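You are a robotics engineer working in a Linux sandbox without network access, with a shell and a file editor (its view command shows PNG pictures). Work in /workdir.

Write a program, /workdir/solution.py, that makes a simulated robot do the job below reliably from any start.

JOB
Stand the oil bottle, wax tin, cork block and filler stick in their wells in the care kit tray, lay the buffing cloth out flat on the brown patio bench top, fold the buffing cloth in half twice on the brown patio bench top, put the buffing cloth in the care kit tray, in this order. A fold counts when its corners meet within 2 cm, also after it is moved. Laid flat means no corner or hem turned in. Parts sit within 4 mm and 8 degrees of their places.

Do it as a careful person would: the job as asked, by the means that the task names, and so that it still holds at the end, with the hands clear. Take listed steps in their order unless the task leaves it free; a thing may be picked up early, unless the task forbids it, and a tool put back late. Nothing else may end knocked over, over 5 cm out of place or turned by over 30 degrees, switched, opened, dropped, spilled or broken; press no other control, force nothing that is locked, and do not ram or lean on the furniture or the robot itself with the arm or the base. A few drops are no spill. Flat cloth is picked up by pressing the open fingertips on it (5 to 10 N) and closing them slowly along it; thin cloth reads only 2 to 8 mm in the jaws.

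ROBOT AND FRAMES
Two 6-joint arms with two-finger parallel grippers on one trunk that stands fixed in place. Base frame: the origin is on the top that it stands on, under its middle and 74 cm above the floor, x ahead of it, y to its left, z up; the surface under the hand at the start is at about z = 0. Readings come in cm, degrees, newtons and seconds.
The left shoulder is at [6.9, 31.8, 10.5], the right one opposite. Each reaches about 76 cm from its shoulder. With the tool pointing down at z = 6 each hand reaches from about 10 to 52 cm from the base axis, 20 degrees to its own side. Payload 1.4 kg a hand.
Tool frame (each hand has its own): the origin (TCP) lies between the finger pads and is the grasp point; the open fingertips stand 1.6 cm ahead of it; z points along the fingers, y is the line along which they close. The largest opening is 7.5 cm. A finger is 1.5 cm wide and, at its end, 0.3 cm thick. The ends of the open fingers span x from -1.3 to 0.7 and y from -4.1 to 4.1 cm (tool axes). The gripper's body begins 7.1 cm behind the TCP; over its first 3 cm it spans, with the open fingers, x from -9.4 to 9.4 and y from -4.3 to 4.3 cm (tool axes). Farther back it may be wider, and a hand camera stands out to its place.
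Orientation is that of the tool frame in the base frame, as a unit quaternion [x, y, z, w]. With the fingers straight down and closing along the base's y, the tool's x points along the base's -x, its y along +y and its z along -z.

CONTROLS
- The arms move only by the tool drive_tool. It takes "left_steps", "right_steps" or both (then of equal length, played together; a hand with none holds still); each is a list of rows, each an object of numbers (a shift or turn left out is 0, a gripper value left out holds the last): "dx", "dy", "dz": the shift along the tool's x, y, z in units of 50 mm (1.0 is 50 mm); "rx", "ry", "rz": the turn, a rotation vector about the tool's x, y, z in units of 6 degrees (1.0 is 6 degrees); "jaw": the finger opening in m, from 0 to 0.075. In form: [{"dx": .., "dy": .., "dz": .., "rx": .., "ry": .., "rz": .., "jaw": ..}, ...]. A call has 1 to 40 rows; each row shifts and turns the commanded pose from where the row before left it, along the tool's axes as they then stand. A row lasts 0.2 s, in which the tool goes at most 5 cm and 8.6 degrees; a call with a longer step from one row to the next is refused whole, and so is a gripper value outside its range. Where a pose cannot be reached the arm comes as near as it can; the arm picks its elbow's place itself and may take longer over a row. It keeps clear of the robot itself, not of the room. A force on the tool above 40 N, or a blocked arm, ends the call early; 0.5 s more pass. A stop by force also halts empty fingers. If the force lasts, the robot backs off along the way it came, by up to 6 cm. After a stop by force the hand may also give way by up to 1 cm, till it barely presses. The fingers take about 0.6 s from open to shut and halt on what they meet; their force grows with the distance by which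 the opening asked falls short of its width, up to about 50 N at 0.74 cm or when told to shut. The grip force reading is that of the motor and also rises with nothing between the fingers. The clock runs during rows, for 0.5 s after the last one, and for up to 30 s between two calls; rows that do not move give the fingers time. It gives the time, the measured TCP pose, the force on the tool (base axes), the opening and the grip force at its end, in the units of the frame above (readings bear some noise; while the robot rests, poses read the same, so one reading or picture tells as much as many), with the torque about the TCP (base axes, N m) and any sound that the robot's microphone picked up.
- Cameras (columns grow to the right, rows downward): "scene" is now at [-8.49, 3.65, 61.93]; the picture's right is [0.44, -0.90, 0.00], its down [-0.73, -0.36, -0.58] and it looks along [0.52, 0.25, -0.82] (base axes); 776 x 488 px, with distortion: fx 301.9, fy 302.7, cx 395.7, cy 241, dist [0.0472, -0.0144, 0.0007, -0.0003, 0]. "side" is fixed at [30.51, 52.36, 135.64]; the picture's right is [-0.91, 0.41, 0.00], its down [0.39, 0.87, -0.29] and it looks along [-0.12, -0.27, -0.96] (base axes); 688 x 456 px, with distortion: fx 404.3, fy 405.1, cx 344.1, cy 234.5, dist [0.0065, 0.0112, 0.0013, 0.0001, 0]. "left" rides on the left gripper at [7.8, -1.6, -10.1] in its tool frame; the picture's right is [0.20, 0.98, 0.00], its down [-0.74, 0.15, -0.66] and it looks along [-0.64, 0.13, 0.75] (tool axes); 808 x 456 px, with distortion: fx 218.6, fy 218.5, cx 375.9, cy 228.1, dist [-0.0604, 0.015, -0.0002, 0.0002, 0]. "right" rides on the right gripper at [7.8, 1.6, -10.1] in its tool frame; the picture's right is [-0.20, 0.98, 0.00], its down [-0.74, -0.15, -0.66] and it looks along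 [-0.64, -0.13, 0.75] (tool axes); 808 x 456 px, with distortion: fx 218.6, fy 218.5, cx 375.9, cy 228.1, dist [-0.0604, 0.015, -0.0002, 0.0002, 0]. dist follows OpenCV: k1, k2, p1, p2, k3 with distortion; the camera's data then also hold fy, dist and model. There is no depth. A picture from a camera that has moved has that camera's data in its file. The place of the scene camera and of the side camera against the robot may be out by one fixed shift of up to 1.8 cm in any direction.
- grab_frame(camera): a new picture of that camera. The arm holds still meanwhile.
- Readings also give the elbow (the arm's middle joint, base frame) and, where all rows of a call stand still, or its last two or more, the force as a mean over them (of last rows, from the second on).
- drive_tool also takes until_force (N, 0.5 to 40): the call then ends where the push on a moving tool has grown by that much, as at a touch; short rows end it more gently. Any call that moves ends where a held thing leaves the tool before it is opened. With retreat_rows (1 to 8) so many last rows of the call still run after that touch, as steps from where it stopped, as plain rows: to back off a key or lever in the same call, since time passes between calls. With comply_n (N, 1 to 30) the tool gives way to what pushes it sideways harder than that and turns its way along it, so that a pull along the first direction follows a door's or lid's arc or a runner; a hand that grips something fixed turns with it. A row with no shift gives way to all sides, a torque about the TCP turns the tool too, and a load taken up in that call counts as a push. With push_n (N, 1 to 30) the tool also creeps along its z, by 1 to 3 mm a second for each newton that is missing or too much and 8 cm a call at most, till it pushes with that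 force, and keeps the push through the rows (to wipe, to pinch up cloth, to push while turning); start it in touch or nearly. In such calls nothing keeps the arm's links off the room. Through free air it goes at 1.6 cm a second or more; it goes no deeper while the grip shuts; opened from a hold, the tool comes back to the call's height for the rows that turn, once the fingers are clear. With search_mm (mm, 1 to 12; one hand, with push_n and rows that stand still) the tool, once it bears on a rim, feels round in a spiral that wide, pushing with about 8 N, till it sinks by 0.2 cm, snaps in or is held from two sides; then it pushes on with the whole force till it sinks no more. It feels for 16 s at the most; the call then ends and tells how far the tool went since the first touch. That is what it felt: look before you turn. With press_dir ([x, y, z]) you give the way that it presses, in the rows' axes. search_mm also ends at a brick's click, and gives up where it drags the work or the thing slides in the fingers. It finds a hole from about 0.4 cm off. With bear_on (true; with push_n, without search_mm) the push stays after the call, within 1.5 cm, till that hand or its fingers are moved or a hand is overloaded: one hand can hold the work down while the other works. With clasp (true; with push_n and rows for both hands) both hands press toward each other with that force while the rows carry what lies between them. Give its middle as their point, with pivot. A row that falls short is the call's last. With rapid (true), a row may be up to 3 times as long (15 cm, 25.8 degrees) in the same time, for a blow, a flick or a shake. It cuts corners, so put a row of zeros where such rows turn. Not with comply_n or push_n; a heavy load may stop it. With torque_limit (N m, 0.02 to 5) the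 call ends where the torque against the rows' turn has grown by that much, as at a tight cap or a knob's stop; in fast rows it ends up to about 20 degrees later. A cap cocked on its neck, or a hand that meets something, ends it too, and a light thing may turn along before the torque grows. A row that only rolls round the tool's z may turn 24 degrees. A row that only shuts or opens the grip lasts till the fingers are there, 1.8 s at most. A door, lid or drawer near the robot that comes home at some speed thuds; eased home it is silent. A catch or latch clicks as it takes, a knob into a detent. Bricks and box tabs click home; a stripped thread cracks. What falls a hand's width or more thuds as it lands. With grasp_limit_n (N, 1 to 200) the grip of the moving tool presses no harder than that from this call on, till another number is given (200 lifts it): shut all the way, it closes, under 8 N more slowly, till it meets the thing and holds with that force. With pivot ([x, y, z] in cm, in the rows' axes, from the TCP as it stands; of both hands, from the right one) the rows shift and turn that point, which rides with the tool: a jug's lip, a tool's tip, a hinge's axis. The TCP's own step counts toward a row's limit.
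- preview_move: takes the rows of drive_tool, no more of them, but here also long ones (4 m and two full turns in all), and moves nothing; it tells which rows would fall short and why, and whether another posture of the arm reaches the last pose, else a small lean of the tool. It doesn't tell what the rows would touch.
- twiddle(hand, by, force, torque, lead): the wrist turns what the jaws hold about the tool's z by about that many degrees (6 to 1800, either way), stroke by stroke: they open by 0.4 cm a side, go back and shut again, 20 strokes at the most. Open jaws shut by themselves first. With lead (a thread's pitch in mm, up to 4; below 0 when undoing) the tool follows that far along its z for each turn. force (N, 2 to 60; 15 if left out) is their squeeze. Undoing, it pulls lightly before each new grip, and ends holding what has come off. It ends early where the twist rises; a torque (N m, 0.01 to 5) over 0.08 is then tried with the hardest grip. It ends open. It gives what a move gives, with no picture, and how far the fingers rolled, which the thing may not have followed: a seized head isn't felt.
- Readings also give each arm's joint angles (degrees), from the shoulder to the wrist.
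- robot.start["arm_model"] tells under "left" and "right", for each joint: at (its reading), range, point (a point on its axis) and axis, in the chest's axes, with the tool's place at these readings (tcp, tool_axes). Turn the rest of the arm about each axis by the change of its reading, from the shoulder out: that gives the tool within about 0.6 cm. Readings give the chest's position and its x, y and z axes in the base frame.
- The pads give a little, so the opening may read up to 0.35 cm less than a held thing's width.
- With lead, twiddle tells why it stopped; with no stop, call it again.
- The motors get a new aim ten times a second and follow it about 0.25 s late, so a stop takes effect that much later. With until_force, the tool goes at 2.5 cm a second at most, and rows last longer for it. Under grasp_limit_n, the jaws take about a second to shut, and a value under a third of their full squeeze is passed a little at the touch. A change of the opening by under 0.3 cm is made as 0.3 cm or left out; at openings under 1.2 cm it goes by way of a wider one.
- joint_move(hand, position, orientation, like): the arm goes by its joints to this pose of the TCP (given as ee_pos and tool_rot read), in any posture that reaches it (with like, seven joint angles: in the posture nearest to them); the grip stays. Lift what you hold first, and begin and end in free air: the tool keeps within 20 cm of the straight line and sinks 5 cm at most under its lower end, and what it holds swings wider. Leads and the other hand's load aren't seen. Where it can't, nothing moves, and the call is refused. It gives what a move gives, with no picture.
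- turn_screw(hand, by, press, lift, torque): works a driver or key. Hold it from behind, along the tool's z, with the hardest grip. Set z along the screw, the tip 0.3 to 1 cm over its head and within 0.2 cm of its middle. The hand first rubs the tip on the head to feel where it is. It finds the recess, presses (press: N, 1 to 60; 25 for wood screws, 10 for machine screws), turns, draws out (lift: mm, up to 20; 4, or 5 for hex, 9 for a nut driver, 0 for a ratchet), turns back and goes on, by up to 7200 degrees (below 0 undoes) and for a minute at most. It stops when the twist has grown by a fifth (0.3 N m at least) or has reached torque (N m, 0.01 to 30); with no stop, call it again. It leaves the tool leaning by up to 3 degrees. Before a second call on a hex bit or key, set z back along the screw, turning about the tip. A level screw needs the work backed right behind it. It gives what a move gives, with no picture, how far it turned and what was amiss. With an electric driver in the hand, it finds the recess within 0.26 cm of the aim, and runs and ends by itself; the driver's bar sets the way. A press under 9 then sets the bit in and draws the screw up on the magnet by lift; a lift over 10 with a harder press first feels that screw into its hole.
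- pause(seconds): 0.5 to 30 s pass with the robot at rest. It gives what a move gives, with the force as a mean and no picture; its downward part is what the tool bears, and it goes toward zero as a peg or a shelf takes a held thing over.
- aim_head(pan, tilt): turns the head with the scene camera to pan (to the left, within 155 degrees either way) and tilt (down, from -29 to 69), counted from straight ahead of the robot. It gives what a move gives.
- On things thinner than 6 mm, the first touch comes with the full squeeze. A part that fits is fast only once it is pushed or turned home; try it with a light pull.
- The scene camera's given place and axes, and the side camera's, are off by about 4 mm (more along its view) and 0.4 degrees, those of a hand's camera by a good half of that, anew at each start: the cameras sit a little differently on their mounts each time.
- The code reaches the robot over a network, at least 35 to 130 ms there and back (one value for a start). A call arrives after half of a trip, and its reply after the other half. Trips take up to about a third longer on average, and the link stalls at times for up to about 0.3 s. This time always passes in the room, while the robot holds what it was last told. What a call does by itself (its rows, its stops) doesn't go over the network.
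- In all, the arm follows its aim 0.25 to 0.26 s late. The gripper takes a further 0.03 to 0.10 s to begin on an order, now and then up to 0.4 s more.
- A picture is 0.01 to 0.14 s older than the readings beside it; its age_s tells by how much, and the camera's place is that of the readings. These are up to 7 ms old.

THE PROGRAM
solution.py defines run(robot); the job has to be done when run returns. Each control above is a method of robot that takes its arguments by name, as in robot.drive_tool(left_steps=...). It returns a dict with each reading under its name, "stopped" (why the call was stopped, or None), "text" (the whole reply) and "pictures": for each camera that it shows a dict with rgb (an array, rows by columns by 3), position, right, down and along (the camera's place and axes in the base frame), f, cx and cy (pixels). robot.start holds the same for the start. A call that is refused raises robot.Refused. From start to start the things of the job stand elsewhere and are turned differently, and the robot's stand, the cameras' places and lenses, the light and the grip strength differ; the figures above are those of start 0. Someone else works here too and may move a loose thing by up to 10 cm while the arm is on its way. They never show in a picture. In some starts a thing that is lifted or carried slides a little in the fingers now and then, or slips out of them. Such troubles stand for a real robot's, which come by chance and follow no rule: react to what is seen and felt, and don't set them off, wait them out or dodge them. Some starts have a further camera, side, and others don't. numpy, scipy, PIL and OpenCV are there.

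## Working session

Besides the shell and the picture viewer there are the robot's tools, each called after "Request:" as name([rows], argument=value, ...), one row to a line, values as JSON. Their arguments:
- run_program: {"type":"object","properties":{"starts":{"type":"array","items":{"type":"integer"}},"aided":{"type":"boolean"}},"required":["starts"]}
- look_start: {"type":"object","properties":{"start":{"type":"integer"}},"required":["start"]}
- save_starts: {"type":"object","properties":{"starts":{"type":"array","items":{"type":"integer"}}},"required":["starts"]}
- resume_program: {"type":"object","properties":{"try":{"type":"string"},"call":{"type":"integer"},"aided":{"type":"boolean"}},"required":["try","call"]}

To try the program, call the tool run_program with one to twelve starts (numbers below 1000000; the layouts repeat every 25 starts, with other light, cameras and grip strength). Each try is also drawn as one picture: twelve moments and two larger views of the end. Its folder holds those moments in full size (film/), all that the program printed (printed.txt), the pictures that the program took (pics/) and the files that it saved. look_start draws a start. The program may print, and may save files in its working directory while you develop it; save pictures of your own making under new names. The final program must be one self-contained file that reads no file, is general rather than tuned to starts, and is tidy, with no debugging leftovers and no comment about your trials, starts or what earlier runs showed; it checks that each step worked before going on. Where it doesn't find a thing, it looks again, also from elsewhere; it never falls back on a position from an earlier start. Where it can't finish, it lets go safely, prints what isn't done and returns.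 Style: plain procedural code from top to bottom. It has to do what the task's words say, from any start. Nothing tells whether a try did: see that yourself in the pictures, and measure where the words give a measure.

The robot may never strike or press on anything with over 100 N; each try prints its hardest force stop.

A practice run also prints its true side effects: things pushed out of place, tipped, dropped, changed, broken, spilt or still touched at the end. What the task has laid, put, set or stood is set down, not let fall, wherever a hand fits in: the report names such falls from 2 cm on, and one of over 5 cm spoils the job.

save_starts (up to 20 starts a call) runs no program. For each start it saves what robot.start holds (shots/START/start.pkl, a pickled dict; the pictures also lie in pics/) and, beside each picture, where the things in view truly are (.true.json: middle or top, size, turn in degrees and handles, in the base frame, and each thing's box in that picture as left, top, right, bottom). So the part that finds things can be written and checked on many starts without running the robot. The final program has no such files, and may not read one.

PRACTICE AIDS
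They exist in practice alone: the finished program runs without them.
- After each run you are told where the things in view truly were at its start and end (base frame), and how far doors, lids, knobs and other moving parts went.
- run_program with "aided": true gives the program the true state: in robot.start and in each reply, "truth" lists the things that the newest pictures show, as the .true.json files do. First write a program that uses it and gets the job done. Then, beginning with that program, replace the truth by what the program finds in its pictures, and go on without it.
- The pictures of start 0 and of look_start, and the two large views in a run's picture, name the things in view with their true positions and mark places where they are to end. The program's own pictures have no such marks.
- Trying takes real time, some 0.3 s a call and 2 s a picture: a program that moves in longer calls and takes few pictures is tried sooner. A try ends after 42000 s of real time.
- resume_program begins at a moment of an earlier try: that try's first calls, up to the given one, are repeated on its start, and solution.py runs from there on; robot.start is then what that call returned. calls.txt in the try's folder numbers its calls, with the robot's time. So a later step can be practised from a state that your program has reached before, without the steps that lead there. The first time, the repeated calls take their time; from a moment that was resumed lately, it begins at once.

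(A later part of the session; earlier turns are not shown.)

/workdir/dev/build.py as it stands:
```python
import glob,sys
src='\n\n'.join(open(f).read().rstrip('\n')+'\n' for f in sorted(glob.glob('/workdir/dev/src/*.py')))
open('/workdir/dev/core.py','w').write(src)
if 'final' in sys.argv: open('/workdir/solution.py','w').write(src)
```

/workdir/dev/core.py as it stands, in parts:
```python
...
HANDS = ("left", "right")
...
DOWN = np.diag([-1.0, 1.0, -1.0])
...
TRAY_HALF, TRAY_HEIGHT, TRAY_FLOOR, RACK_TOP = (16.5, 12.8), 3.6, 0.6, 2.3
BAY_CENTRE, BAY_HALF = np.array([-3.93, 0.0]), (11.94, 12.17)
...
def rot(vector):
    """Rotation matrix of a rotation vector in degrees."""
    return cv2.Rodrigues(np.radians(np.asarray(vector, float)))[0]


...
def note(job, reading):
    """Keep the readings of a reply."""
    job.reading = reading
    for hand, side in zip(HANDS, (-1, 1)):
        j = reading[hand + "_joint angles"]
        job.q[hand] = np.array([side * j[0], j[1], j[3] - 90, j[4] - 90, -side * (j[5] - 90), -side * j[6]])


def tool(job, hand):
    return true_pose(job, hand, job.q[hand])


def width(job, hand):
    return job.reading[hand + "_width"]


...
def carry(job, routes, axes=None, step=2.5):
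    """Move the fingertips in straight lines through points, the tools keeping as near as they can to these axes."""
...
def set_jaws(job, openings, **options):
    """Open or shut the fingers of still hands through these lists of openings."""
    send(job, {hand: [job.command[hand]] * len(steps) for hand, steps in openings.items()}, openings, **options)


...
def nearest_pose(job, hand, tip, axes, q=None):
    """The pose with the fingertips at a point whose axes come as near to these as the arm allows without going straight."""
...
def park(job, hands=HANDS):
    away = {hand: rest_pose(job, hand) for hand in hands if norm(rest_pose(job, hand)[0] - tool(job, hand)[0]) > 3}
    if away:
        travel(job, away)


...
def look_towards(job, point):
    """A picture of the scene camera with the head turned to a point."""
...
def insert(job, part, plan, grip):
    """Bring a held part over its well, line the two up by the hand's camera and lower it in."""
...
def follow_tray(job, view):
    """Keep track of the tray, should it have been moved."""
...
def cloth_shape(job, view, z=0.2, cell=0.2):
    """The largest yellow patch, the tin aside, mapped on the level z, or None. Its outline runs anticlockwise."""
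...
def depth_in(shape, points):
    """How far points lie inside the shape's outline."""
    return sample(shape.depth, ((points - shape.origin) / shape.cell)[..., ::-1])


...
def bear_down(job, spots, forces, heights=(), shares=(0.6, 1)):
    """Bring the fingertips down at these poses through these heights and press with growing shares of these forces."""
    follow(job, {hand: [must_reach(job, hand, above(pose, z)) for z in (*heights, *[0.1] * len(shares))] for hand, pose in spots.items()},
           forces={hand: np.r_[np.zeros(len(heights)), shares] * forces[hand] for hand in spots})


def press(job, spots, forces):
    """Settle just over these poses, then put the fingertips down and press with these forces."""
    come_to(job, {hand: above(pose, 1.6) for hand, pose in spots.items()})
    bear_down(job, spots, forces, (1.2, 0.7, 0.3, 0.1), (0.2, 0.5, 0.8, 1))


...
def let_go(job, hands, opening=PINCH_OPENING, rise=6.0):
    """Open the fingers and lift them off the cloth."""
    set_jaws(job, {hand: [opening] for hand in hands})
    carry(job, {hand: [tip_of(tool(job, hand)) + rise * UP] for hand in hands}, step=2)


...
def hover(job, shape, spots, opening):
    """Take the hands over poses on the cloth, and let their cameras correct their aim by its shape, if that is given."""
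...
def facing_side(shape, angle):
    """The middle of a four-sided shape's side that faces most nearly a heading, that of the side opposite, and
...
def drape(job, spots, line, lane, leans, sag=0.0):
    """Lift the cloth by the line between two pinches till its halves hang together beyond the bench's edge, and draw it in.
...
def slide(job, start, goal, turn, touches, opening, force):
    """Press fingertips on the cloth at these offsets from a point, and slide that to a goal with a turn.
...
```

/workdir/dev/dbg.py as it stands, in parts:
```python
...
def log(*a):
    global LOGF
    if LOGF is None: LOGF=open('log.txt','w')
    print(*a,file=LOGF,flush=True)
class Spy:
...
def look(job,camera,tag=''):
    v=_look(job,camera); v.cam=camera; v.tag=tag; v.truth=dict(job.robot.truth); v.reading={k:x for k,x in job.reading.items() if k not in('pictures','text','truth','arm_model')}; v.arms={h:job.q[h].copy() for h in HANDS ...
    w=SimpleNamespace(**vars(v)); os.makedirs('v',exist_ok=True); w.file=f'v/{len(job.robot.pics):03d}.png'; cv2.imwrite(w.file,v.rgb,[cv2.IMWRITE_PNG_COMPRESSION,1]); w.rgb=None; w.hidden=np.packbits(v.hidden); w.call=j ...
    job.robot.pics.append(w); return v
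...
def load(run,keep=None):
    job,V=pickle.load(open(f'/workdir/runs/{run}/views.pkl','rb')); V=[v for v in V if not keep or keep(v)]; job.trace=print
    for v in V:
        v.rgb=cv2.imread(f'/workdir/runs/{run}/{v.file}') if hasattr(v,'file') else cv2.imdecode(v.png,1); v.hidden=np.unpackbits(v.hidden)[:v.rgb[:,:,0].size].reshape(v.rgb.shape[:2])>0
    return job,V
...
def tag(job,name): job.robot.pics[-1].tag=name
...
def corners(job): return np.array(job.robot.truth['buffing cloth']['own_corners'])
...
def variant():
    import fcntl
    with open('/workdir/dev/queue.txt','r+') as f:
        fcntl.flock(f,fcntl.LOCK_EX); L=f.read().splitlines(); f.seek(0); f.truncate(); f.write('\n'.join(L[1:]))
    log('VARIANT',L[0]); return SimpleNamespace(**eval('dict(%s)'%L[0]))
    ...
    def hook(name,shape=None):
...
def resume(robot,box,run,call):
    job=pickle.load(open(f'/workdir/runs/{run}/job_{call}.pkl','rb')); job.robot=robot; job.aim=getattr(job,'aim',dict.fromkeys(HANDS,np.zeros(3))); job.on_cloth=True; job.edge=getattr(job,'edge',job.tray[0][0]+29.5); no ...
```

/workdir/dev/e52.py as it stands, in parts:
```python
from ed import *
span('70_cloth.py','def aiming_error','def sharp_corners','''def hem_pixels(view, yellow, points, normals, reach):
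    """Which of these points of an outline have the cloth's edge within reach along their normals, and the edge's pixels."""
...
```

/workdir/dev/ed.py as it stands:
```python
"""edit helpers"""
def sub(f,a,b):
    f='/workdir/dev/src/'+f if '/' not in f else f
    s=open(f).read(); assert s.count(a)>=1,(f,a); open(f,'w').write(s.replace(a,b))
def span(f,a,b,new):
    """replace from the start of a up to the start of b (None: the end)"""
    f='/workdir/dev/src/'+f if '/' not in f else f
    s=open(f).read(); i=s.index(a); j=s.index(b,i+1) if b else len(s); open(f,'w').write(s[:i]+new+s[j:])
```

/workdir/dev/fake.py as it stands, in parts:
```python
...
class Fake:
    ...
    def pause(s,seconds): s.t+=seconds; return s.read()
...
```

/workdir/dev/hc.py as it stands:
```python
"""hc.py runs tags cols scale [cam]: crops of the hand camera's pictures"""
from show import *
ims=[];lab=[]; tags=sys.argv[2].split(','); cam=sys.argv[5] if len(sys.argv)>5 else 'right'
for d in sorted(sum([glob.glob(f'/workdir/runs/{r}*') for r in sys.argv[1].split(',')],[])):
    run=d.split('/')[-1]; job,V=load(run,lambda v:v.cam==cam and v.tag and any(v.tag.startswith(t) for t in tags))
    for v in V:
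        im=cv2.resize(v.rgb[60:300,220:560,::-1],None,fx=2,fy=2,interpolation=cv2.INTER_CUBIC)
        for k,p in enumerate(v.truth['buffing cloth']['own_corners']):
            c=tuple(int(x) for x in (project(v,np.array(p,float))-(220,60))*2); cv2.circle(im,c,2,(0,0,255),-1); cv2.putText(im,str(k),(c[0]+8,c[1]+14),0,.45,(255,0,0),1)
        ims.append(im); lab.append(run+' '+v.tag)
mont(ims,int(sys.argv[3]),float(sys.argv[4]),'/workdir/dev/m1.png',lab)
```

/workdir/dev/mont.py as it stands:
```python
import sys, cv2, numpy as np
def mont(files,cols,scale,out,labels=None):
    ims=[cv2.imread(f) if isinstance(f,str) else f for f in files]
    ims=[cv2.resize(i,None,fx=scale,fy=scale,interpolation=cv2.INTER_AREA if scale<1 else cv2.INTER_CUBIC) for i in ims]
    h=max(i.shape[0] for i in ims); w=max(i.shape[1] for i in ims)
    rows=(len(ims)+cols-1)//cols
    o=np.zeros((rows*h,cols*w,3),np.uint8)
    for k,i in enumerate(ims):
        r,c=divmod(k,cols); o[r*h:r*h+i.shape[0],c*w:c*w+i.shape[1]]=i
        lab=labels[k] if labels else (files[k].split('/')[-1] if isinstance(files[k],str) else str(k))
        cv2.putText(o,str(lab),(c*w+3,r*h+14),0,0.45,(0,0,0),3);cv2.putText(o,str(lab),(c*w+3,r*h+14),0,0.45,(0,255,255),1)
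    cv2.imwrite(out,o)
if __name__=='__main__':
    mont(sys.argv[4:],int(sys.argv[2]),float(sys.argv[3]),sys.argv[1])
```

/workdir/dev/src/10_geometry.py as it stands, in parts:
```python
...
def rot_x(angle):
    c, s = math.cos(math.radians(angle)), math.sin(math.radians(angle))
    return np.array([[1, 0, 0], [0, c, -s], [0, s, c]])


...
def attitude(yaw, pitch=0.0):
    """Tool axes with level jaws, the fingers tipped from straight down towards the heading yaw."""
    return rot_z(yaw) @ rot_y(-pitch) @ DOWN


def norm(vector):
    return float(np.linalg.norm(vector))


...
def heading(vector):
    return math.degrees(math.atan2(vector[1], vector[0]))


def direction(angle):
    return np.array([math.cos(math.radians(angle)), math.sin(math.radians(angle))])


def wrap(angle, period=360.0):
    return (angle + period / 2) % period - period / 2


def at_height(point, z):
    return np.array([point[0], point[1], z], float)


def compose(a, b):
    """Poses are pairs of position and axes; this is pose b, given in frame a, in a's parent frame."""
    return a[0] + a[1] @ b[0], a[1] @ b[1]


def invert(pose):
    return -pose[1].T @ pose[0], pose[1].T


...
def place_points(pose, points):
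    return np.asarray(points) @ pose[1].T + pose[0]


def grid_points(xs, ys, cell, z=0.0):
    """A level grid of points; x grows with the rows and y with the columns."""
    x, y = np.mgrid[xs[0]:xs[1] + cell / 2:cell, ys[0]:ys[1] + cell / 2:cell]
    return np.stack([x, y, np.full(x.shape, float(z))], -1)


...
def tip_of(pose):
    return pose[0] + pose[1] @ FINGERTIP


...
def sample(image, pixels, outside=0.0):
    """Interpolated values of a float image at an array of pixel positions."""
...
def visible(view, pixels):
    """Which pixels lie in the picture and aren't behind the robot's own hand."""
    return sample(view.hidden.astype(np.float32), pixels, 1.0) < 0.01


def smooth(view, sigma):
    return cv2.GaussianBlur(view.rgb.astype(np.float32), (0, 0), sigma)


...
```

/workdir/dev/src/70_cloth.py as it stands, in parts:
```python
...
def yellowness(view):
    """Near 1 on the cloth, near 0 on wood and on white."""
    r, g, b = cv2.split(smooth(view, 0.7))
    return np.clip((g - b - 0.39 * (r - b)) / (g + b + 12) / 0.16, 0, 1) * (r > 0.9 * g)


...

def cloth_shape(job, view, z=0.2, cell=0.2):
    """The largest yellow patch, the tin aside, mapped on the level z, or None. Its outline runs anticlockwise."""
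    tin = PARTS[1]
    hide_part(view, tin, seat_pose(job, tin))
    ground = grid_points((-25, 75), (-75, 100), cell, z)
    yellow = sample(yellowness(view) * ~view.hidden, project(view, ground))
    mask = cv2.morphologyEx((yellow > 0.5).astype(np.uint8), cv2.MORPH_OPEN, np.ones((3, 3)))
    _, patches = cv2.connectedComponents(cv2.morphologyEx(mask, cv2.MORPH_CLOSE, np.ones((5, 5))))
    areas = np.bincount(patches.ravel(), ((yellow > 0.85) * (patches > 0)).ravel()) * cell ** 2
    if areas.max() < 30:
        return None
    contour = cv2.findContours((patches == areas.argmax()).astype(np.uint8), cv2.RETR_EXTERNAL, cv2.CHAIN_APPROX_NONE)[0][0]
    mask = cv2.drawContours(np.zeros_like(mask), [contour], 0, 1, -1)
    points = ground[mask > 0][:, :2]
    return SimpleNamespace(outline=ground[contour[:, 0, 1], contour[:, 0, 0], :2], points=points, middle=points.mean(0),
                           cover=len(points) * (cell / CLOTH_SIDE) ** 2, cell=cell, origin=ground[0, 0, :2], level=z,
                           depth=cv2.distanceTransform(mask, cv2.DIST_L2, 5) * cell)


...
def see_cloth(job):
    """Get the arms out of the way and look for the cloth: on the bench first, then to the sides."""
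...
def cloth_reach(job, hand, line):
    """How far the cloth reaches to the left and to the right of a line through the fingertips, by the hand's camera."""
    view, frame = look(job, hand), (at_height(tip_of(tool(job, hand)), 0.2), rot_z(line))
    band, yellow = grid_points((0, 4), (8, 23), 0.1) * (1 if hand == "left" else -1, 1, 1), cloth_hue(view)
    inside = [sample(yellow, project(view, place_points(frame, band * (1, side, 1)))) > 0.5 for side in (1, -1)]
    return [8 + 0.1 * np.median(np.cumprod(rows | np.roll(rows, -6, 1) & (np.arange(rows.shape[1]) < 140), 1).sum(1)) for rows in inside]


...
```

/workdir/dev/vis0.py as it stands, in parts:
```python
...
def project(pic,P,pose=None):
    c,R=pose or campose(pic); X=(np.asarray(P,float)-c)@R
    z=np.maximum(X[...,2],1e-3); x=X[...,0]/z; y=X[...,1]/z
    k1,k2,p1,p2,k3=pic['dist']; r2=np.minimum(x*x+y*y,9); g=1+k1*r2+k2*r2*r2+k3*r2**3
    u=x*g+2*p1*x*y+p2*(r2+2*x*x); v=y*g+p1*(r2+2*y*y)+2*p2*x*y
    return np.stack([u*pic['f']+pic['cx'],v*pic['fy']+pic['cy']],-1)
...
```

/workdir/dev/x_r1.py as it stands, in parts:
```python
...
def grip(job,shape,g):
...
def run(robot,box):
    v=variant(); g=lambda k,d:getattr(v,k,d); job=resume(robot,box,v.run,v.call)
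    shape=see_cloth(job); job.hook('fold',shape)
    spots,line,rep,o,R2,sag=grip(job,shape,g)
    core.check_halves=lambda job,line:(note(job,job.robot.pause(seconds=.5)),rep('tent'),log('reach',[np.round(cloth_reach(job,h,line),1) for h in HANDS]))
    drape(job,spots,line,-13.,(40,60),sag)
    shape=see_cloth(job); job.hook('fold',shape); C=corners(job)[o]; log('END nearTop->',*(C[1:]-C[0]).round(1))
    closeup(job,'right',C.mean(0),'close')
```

View /workdir/dev/m1.png

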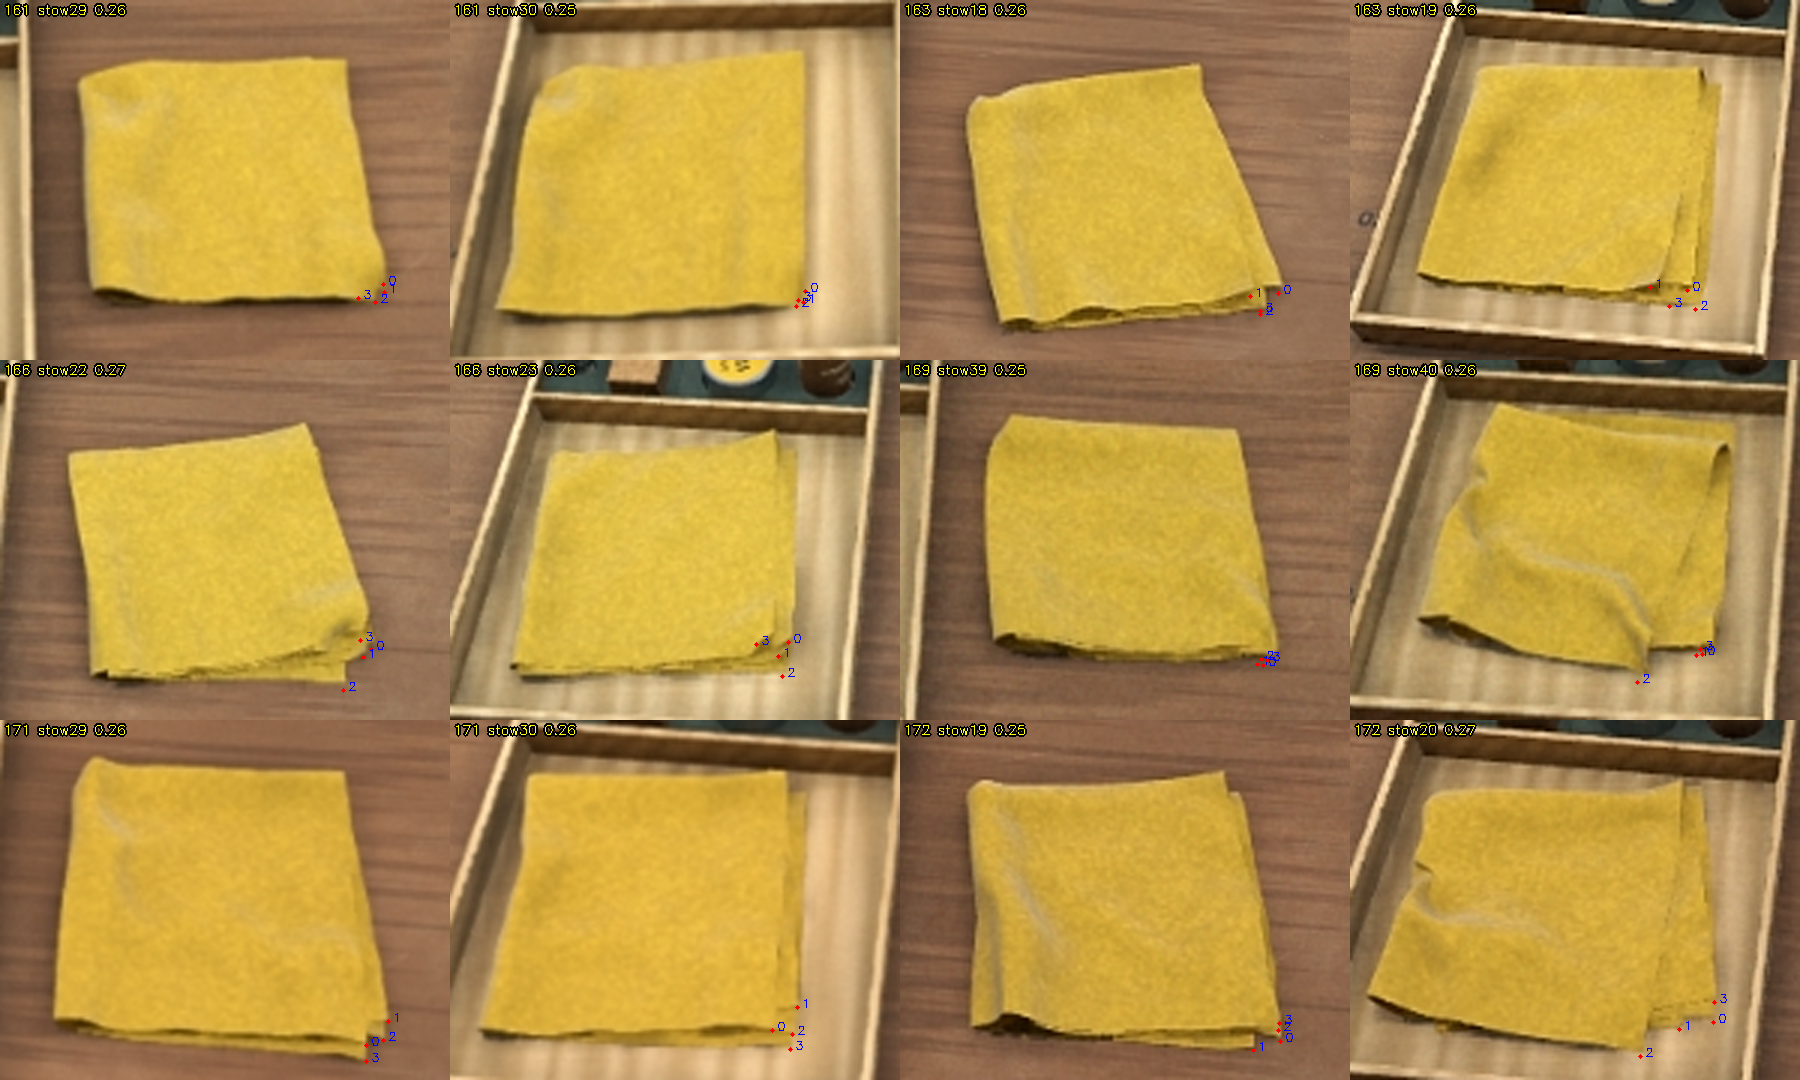

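```bash
cd /workdir/dev; cat > t116.py <<'E'
from show import *
import glob
for d in sorted(glob.glob('/workdir/runs/153_*')):
    run=d.split('/')[-1]
    job,V=load(run,lambda v:v.cam=='scene' and v.tag.startswith(('flat','fold')))
    V=[v for v in V if v.truth['buffing cloth']['own_corners'][0][1]<10]
    v=V[-1]; t=[t for n,t in v.truth.items() if 'tray' in n][0]
    jobs=sorted(glob.glob(d+'/job_*.pkl'),key=lambda f:int(f.split('_')[-1][:-4])); tray=pickle.load(open(jobs[0],'rb')).tray
    r,g,b=cv2.split(smooth(v,.7)); Y=(g-b-.39*(r-b))/(g+b+12); S=(g-b)/(g+b+12)
    sh=cloth_shape(job,v); P=project(v,np.c_[sh.points,np.full(len(sh.points),.2)][depth_in(sh,sh.points)>1])
    F=project(v,place_points(tray,grid_points((-15,7),(-12,12),.3,.6).reshape(-1,3))); F=F[visible(v,F)]
    W=project(v,place_points(tray,grid_points((-15,7),(-12.5,-12.4),.1,3.6).reshape(-1,3))); W=W[visible(v,W)]
    B=project(v,grid_points((50,55),(-55,-50),.3,0).reshape(-1,3))
    q=lambda im,p:np.percentile(sample(im,p),(1,50,99)).round(2)
    print(run,'Y cloth',q(Y,P),'floor',q(Y,F),'rim',q(Y,W),'| S cloth',q(S,P),'floor',q(S,F),'bench',q(S,B))
E
python3 t116.py
```

```text
153_start161 Y cloth [0.1  0.21 0.23] floor [0.05 0.06 0.07] rim [0.05 0.06 0.06] | S cloth [0.23 0.43 0.48] floor [0.13 0.15 0.19] bench [0.13 0.13 0.14]
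153_start162 Y cloth [0.13 0.21 0.24] floor [0.04 0.05 0.06] rim [0.04 0.06 0.08] | S cloth [0.26 0.42 0.48] floor [0.1  0.13 0.15] bench [0.1  0.11 0.11]
153_start163 Y cloth [0.13 0.21 0.23] floor [0.04 0.05 0.06] rim [0.04 0.05 0.05] | S cloth [0.28 0.42 0.47] floor [0.11 0.14 0.17] bench [0.12 0.12 0.13]
153_start164 Y cloth [0.17 0.2  0.22] floor [0.04 0.05 0.06] rim [0.04 0.04 0.05] | S cloth [0.37 0.43 0.47] floor [0.12 0.15 0.18] bench [0.12 0.13 0.14]
153_start165 Y cloth [0.11 0.19 0.23] floor [0.04 0.05 0.06] rim [0.05 0.05 0.06] | S cloth [0.24 0.41 0.5 ] floor [0.12 0.14 0.17] bench [0.12 0.13 0.13]
153_start166 Y cloth [0.15 0.22 0.23] floor [0.05 0.06 0.07] rim [0.05 0.06 0.06] | S cloth [0.31 0.43 0.46] floor [0.12 0.14 0.17] bench [0.12 0.13 0.13]
153_start167 Y cloth [0.16 0.21 0.23] floor [0.05 0.05 0.06] rim [0.04 0.05 0.06] | S cloth [0.34 0.43 0.48] floor [0.12 0.15 0.17] bench [0.12 0.13 0.14]
153_start168 Y cloth [0.15 0.21 0.23] floor [0.04 0.05 0.06] rim [0.04 0.05 0.05] | S cloth [0.31 0.42 0.47] floor [0.11 0.13 0.16] bench [0.11 0.12 0.13]
153_start169 Y cloth [0.16 0.22 0.24] floor [0.05 0.06 0.07] rim [0.05 0.06 0.06] | S cloth [0.34 0.44 0.49] floor [0.13 0.16 0.19] bench [0.13 0.14 0.15]
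153_start170 Y cloth [0.12 0.2  0.23] floor [0.04 0.05 0.06] rim [0.04 0.05 0.05] | S cloth [0.25 0.42 0.49] floor [0.11 0.14 0.18] bench [0.12 0.13 0.14]
153_start171 Y cloth [0.11 0.2  0.22] floor [0.04 0.05 0.06] rim [0.05 0.06 0.07] | S cloth [0.25 0.44 0.48] floor [0.14 0.16 0.19] bench [0.14 0.14 0.15]
153_start172 Y cloth [0.09 0.2  0.22] floor [0.04 0.05 0.06] rim [0.05 0.06 0.07] | S cloth [0.22 0.44 0.49] floor [0.13 0.15 0.19] bench [0.12 0.14 0.14]
```

```bash
cd /workdir/dev
python3 - <<'E'
from ed import *
sub('70_cloth.py','def cloth_shape(job, view, z=0.2, cell=0.2):','def cloth_shape(job, view, z=0.2, least=0.5, cell=0.2):')
sub('70_cloth.py','(yellow > 0.5).astype(np.uint8)','(yellow > least).astype(np.uint8)')
E
cat > x_s1.py <<'E'
import sys; sys.path.insert(0,'/workdir/dev')
from dbg import *
import x_r1
def see_bay(job):
    park(job); view=look_towards(job,job.tray[0]-(0,10,0))
    shape=cloth_shape(job,view,.8,.78)
    view.hidden=cv2.dilate(yellowness(view),np.ones((7,7)))>.9
    follow_tray(job,view); job.hook('stow',shape)
    return shape,compose(job.tray,(at_height(BAY_CENTRE,0),np.eye(3)))
def line_up(job,angle=180.):
    for _ in range(4):
        shape,bay=see_bay(job); fold,hems,angle=facing_side(shape,angle)
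        x,y,_=place_points(invert(bay),at_height(fold,0)); wall=-TRAY_HALF[1]; turn=wrap(heading(bay[1][:,1])-angle)
        log('  line',round(x,1),round(y-wall,1),round(turn))
        if abs(turn)<12 and abs(x)<3 and y<wall-4: return fold,angle,bay,shape
        slide(job,(fold+hems)/2,place_points(bay,(0,wall-15,0))[:2],1.12*turn,{'right':np.zeros(2)},7.5,6.); angle+=turn
def stow2(job,g,angle):
    fold,angle,bay,shape=line_up(job,angle); C0=corners(job); o=np.argsort(-C0[:,2]); log('order',o)
    def rep(tag):
        look(job,'left',tag); look(job,'scene',tag); C=corners(job)[o]
        log(tag.ljust(8),*(C-at_height(C.mean(0),0)).round(1),'max %.1f'%max(norm(a-b) for a in C for b in C),'tip',(tip_of(tool(job,'left'))-at_height(C.mean(0),0)).round(1),'w',width(job,'left'),'' if 'buffing cloth' in job.robot.seen else 'STALE')
    op,lean=g('sop',6.),g('lean',7.)
    axes=rot(at_height(lean*direction(angle+90),0))@attitude(angle-90)
    tip=at_height(fold-(g('inner',4.6)-op/2)*direction(angle),op/2*math.sin(math.radians(lean)))
    spots={'left':nearest_pose(job,'left',tip,axes)}; log('  y axis',spots['left'][1][:,1],'z',spots['left'][1][:,2])
    hover(job,shape,spots,op); press(job,spots,{'left':g('sF',12.)}); rep('spress')
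    set_jaws(job,{'left':[g('sg',1.5)]},grasp_limit_n=200); rep('sgather')
    bear_down(job,spots,{'left':3.},(),(2,1,1)); set_jaws(job,{'left':[0]},grasp_limit_n=g('slim',200)); rep('sshut')
    x,y,_=place_points(invert(bay),tip); wall=-TRAY_HALF[1]; H=g('H',6.); ax={'left':bay[1]@rot_x(-g('dlean',20))@DOWN}
    carry(job,{'left':place_points(bay,[(x,y-1,3.5),(0,wall-3,H),(0,wall,H)])},ax,2); rep('swall')
    carry(job,{'left':place_points(bay,[(0,wall+4,H),(0,wall+9,g('H2',3)),(0,4,2),(0,4.7,1.2)])},ax,2); rep('sin')
    let_go(job,['left'],g('so',4.5)); shape,bay=see_bay(job); rep('send')
@guarded
def run(robot,box):
    v=variant(); g=lambda k,d:getattr(v,k,d); job=resume(robot,box,v.run,v.call)
    if g('fold',0):
        shape=see_cloth(job); job.hook('fold',shape)
        spots,line,rep,o,R2,sag=x_r1.grip(job,shape,g)
        core.check_halves=lambda job,line:(note(job,job.robot.pause(seconds=.5)),rep('tent'),log('reach',[np.round(cloth_reach(job,h,line),1) for h in HANDS]))
        drape(job,spots,line,-13.,(40,60),sag)
        shape=see_cloth(job); job.hook('fold',shape); C=corners(job)[o]; log('END nearTop->',*(C[1:]-C[0]).round(1))
    if g('stow',1): stow2(job,g,g('angle',180.))
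E
python3 build.py; cp x_s1.py ../solution.py; echo "run='125_start130',call=7,op2=5.9,g2=0,F2=16,fold=1" > queue.txt; python3 -c "
import sys; sys.path.insert(0,'.')
from x_s1 import *
a=rot(at_height(7*direction(180),0))@attitude(0); print(a, rot_x(-20)@DOWN)"
```

```text
[[-1.   -0.   -0.  ]
 [ 0.    0.99 -0.12]
 [ 0.   -0.12 -0.99]] [[-1.    0.    0.  ]
 [ 0.    0.94 -0.34]
 [ 0.   -0.34 -0.94]]
```

Request:
resume_program(try="163_start130", call=357, aided=true)

```text
start 130: the program ran to its end; ended at 811 s after 100 calls; force stops 0; side effects: none; picture: runs/164_start130/film.png
truly, at the start (base frame, cm): worktop oil bottle middle [50.2, 34.7, 5.2], turned 119.0 degrees; wax tin middle [39.8, -10.5, 1.9], turned -20.0 degrees; cork block middle [54.2, 0.0, 1.9], turned 137.0 degrees; filler stick middle [59.3, 22.9, 3.4], turned 0.0 degrees; buffing cloth middle [9.4, 66.1, 2.1], its own corners [[22.5, 68.5, 0.4], [10.2, 70.7, 0.1], [-3.1, 69.0, 0.1], [5.3, 56.1, 0.1]], 20% lying open; brown patio bench top top [27.0, -15.0, 0.0], turned -90.0 degrees; care kit tray top [28.6, 17.0, 0.6], turned -90.0 degrees; care kit tray middle [32.5, 17.0, 1.8], turned 90.0 degrees
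truly, at the end (base frame, cm): worktop oil bottle middle [44.7, 8.1, 5.8], turned 55.0 degrees; wax tin middle [44.5, 14.8, 2.5], turned -19.0 degrees; cork block middle [44.6, 21.9, 2.5], turned -90.0 degrees; filler stick middle [44.7, 26.8, 4.0], turned -13.0 degrees; buffing cloth middle [28.1, 14.6, 1.0], its own corners [[17.9, 7.7, 0.7], [20.1, 7.4, 1.2], [20.5, 5.3, 1.8], [18.0, 7.5, 0.8]], 27% lying open; brown patio bench top top [27.0, -15.0, 0.0], turned -90.0 degrees; care kit tray top [28.6, 17.0, 0.6], turned -90.0 degrees; care kit carton middle [4.5, -61.0, 5.5], turned 96.0 degrees
```

```bash
cd /workdir; cat runs/164*/log.txt | cut -c1-230
```

```text
VARIANT run='125_start130',call=7,op2=5.9,g2=0,F2=16,fold=1
@0 fold call 1 t 678 open 0.52 cover 0.54 sides [36.2 18.1 36.3 17.9] gaps [0.2 0.3 0.7 0.5] pairs [ 0.4  0.7 34.7 35.  35.3 35.6] w [0.0, 0.0]
   C [[23.8, -35.0, 0.3], [55.7, -20.5, 0.3], [56.4, -20.6, 0.2], [24.1, -34.9, 0.1]]
aim left [-0.43  0.37  0.  ] [-0.2   1.66  0.29 -0.33] 91 0.3
aim right [ 2.01 -0.18  0.  ] [ 0.15  0.21  0.09 -0.48] 83 0.3
  centre left 19.5 19.5 -0.1
  centre right 17.2 18.9 0.1
@1 centred call 8 t 687 open 0.52 pairs [ 0.4  0.7 34.7 35.  35.3 35.6] w [7.4, 7.38]
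   C [[23.8, -35.0, 0.3], [55.7, -20.5, 0.3], [56.4, -20.6, 0.2], [24.1, -34.9, 0.1]]
  press {'left': 12.0, 'right': 20.0} (array([0.1, 0.2, 0.3]), [0.5, -0.2, 17.1]) (array([ 0. , -0.1, -0.1]), [3.8, -2.5, 23.4])
pressed   near [-17.9  -0.7   0.3] [-17.6  -0.8   0.1] far [17.1 -0.8  0.3] [17.7 -1.2  0.2] | imb top -0.8 bot 0.1 span 35.0 35.3 p 0.14 w [4.39, 7.38] z [0.3, 0.2] 
  reach [array([18.6, 19. ]), array([17.5, 17.6])]
gathered  near [-16.3  -0.8   0.3] [-16.   -0.9   0.1] far [15.3 -1.   0.3] [15.9 -1.4  0.2] | imb top -1.0 bot -0.1 span 31.7 32.0 p 0.14 w [1.32, 3.93] z [0.3, 0.2] 
  reach [array([16.8, 17.2]), array([15.9, 15.9])]
STOPPED drive_tool stopped in row 4 (right hand): the held thing left the tool; the commanded pose is now the measured one
open      near [-16.5  -0.9   0.3] [-16.2  -1.    0.1] far [15.2 -1.1  0.3] [15.8 -1.5  0.2] | imb top -1.4 bot -0.5 span 31.7 32.0 p 0.14 w [0.26, 5.88] z [0.8, 1.5] 
down      near [-16.3  -0.4   0.3] [-16.   -0.5   0.1] far [15.4 -0.7  0.3] [16.1 -1.   0.2] | imb top -0.9 bot 0.1 span 31.8 32.1 p 0.16 w [0.26, 5.87] z [1.8, 0.3] 
  reach [array([18.1, 17.7]), array([15.9, 15.9])]
second    near [-14.   -1.8   0.3] [-13.8  -1.7   0.1] far [13.3 -2.3  0.3] [14.4 -2.5  0.4] | imb top -0.8 bot 0.5 span 27.3 28.2 p 0.48 w [0.26, 0.61] z [1.9, 0.3] 
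  reach [array([14.7, 17.2]), array([15. , 14.1])]
shut      near [-14.1  -2.3   0.3] [-13.9  -2.2   0.1] far [13.1 -2.7  0.3] [14.1 -2.9  0.4] | imb top -1.0 bot 0.2 span 27.2 28.1 p 0.45 w [0.26, 0.39] z [1.9, 0.8] 
  reach [array([14.8, 17.1]), array([15.3, 14.6])]
tent      near [-12.1  -1.3   0.3] [-12.1  -1.1   0.1] far [11.3 -1.8  0.2] [12.6 -1.9  0.5] | imb top -0.9 bot 0.5 span 23.4 24.6 p 0.61 w [0.26, 0.39] z [7.7, 5.3] 
reach [array([15.4, 14. ]), array([13.7, 12.3])]
@2 hang call 50 t 722 open 0.09 pairs [0.6 2.5 3.4 3.9 5.2 5.5] w [0.24, 0.38]
   C [[63.9, -32.4, 5.7], [67.3, -30.6, 5.4], [67.8, -29.5, 3.2], [64.3, -32.1, 6.1]]
@3 fold call 55 t 738 open 0.28 cover 0.29 sides [17.8 18.  20.1 19.1] gaps [0.1 0.3 0.4 2.8] pairs [0.2 1.9 2.  2.4 4.2 4.3] w [4.04, 3.98]
   C [[41.4, -31.2, 0.1], [42.5, -29.6, 0.4], [44.6, -28.4, 0.4], [41.4, -31.1, 0.3]]
END nearTop-> [0.  0.1 0.2] [1.1 1.6 0.3] [3.2 2.8 0.3]
tray [-0.03 -0.02  0.  ]
@4 stow call 57 t 740 open 0.28 cover 0.27 sides [17.1 17.7 19.4 18.2] gaps [0.1 0.2 0.3 2.5] pairs [0.2 1.9 2.  2.4 4.2 4.3] w [4.04, 3.98]
   C [[41.4, -31.2, 0.1], [42.5, -29.6, 0.4], [44.6, -28.4, 0.4], [41.4, -31.1, 0.3]]
  line -3.3 -25.9 -91
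  press {'right': 6.0} (array([-0.2,  0.1, -0.2]), [-0.4, -0.3, 7.0])
tray [0. 0. 0.]
@5 stow call 65 t 763 open 0.28 cover 0.28 sides [17.4 19.6 19.9 17.1] gaps [0.3 0.3 2.9 0.3] pairs [0.2 1.9 2.  2.5 4.2 4.3] w [4.04, 7.48]
   C [[21.6, -23.0, 0.1], [23.5, -23.5, 0.4], [25.3, -25.2, 0.4], [21.7, -23.0, 0.3]]
  line -3.4 -8.9 -20
  press {'right': 6.0} (array([-0.2, -0.2, -0.1]), [0.0, -1.3, 9.2])
tray [ 0. -0.  0.]
@6 stow call 73 t 782 open 0.28 cover 0.28 sides [17.7 19.7 19.9 17.1] gaps [0.4 0.3 2.8 0.4] pairs [0.3 1.8 2.  2.5 4.2 4.3] w [4.04, 7.48]
   C [[18.9, -20.6, 0.1], [20.7, -21.4, 0.4], [22.1, -23.5, 0.4], [19.1, -20.6, 0.3]]
  line -2.0 -7.6 -7
order [1 2 3 0]
  y axis [-0.13  0.98 -0.12] z [ 0.02 -0.12 -0.99]
aim left [-0.37  0.04  0.  ] [-0.44  0.37  0.15  0.15] 52 0.3
  press {'left': 12.0} (array([-0.1,  0.3,  0. ]), [-2.0, 0.1, 14.2])
spress   [0.5 0.1 0.4] [ 1.9 -2.   0.4] [-1.1  0.9  0.3] [-1.3  0.9  0.1] max 4.3 tip [ 6.9 16.6  0.4] w 6.01 
sgather  [0.5 0.1 0.4] [ 1.9 -2.   0.4] [-1.2  0.9  0.3] [-1.3  0.9  0.1] max 4.3 tip [ 6.9 15.7  0.2] w 1.57 
sshut    [0.6 0.3 0.4] [ 2.  -2.   0.3] [-1.1  0.9  0.3] [-1.3  0.9  0.1] max 4.4 tip [ 7.  15.   0.8] w 0.63 
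swall    [0.6 0.4 0.6] [ 1.4 -2.2  0.8] [-0.9  0.9  0.3] [-1.1  0.9  0.1] max 4.1 tip [10.2 11.9  5.7] w 0.3 
sin      [1.  0.4 1.2] [ 1.4 -1.7  1.7] [-1.1  0.6  0.8] [-1.2  0.7  0.7] max 3.7 tip [10.2 14.   1.6] w 0.32 
tray [-0.   -0.01  0.  ]
@7 stow call 98 t 810 open 0.27 cover 0.28 sides [17.3 19.6 20.5 16.8] gaps [0.5 0.8 2.3 1.1] pairs [0.2 2.1 2.2 2.3 3.5 3.7] w [4.51, 7.48]
   C [[17.9, 7.7, 0.7], [20.1, 7.4, 1.2], [20.5, 5.3, 1.8], [18.0, 7.5, 0.8]]
send     [1.  0.4 1.2] [ 1.4 -1.7  1.8] [-1.1  0.5  0.8] [-1.2  0.7  0.7] max 3.7 tip [ 4.5 48.  22.3] w 4.51 
```

```bash
cd /workdir/dev; python3 hc.py 164 pressed,gathered,open,down,second,shut,tent 4 .7; cp m1.png m2.png; python3 hc.py 164 gathered,up,spress,sgather,sshut,swall,sin 4 .7 left; grep -E "pressed|gathered|open  |down|second|shut|tent|END|press" ../runs/163*/log.txt | cut -c1-200
```

```text
  press {'left': 12.0, 'right': 20.0} (array([ 0.1, -0. ,  0.3]), [0.7, -2.3, 17.5]) (array([ 0.1, -0.2, -0.1]), [3.5, -1.1, 21.9])
pressed   near [-18.   -0.6   0.3] [-17.7  -0.6   0.1] far [17.  -0.8  0.3] [17.6 -1.1  0.2] | imb top -1.0 bot -0.1 span 35.0 35.3 p 0.14 w [4.39, 7.38] z [0.3, 0.2] 
gathered  near [-16.5  -0.7   0.3] [-16.1  -0.7   0.1] far [15.2 -1.1  0.3] [15.9 -1.4  0.2] | imb top -1.2 bot -0.3 span 31.7 32.0 p 0.16 w [1.19, 3.76] z [0.3, 0.2] 
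open      near [-16.5  -0.9   0.3] [-16.2  -0.9   0.1] far [15.2 -1.2  0.3] [15.8 -1.6  0.2] | imb top -1.3 bot -0.4 span 31.7 32.0 p 0.14 w [0.38, 7.42] z [0.9, 1.5] 
down      near [-16.5  -0.4   0.3] [-16.2  -0.5   0.1] far [15.2 -0.8  0.3] [15.8 -1.2  0.2] | imb top -1.3 bot -0.4 span 31.7 32.0 p 0.14 w [0.36, 7.41] z [1.4, 0.3] 
second    near [-13.9  -2.2   0.3] [-13.6  -2.1   0.1] far [12.2 -2.8  0.4] [12.9 -3.2  0.3] | imb top -1.7 bot -0.7 span 26.2 26.5 p 0.16 w [0.36, 2.21] z [1.4, 0.3] 
shut      near [-14.   -2.5   0.3] [-13.6  -2.5   0.1] far [11.5 -3.4  0.3] [12.8 -3.5  0.4] | imb top -2.5 bot -0.9 span 25.5 26.4 p 0.45 w [0.36, 0.46] z [1.5, 0.8] 
tent      near [-11.9  -2.    0.3] [-11.6  -2.    0.1] far [ 9.9 -2.7  0.2] [11.2 -2.9  0.5] | imb top -2.0 bot -0.5 span 21.8 22.8 p 0.52 w [0.36, 0.46] z [7.6, 5.6] 
END nearTop-> [0.1 0.1 0.1] [-0.3  0.   0.3] [1.7 1.  0.9]
```

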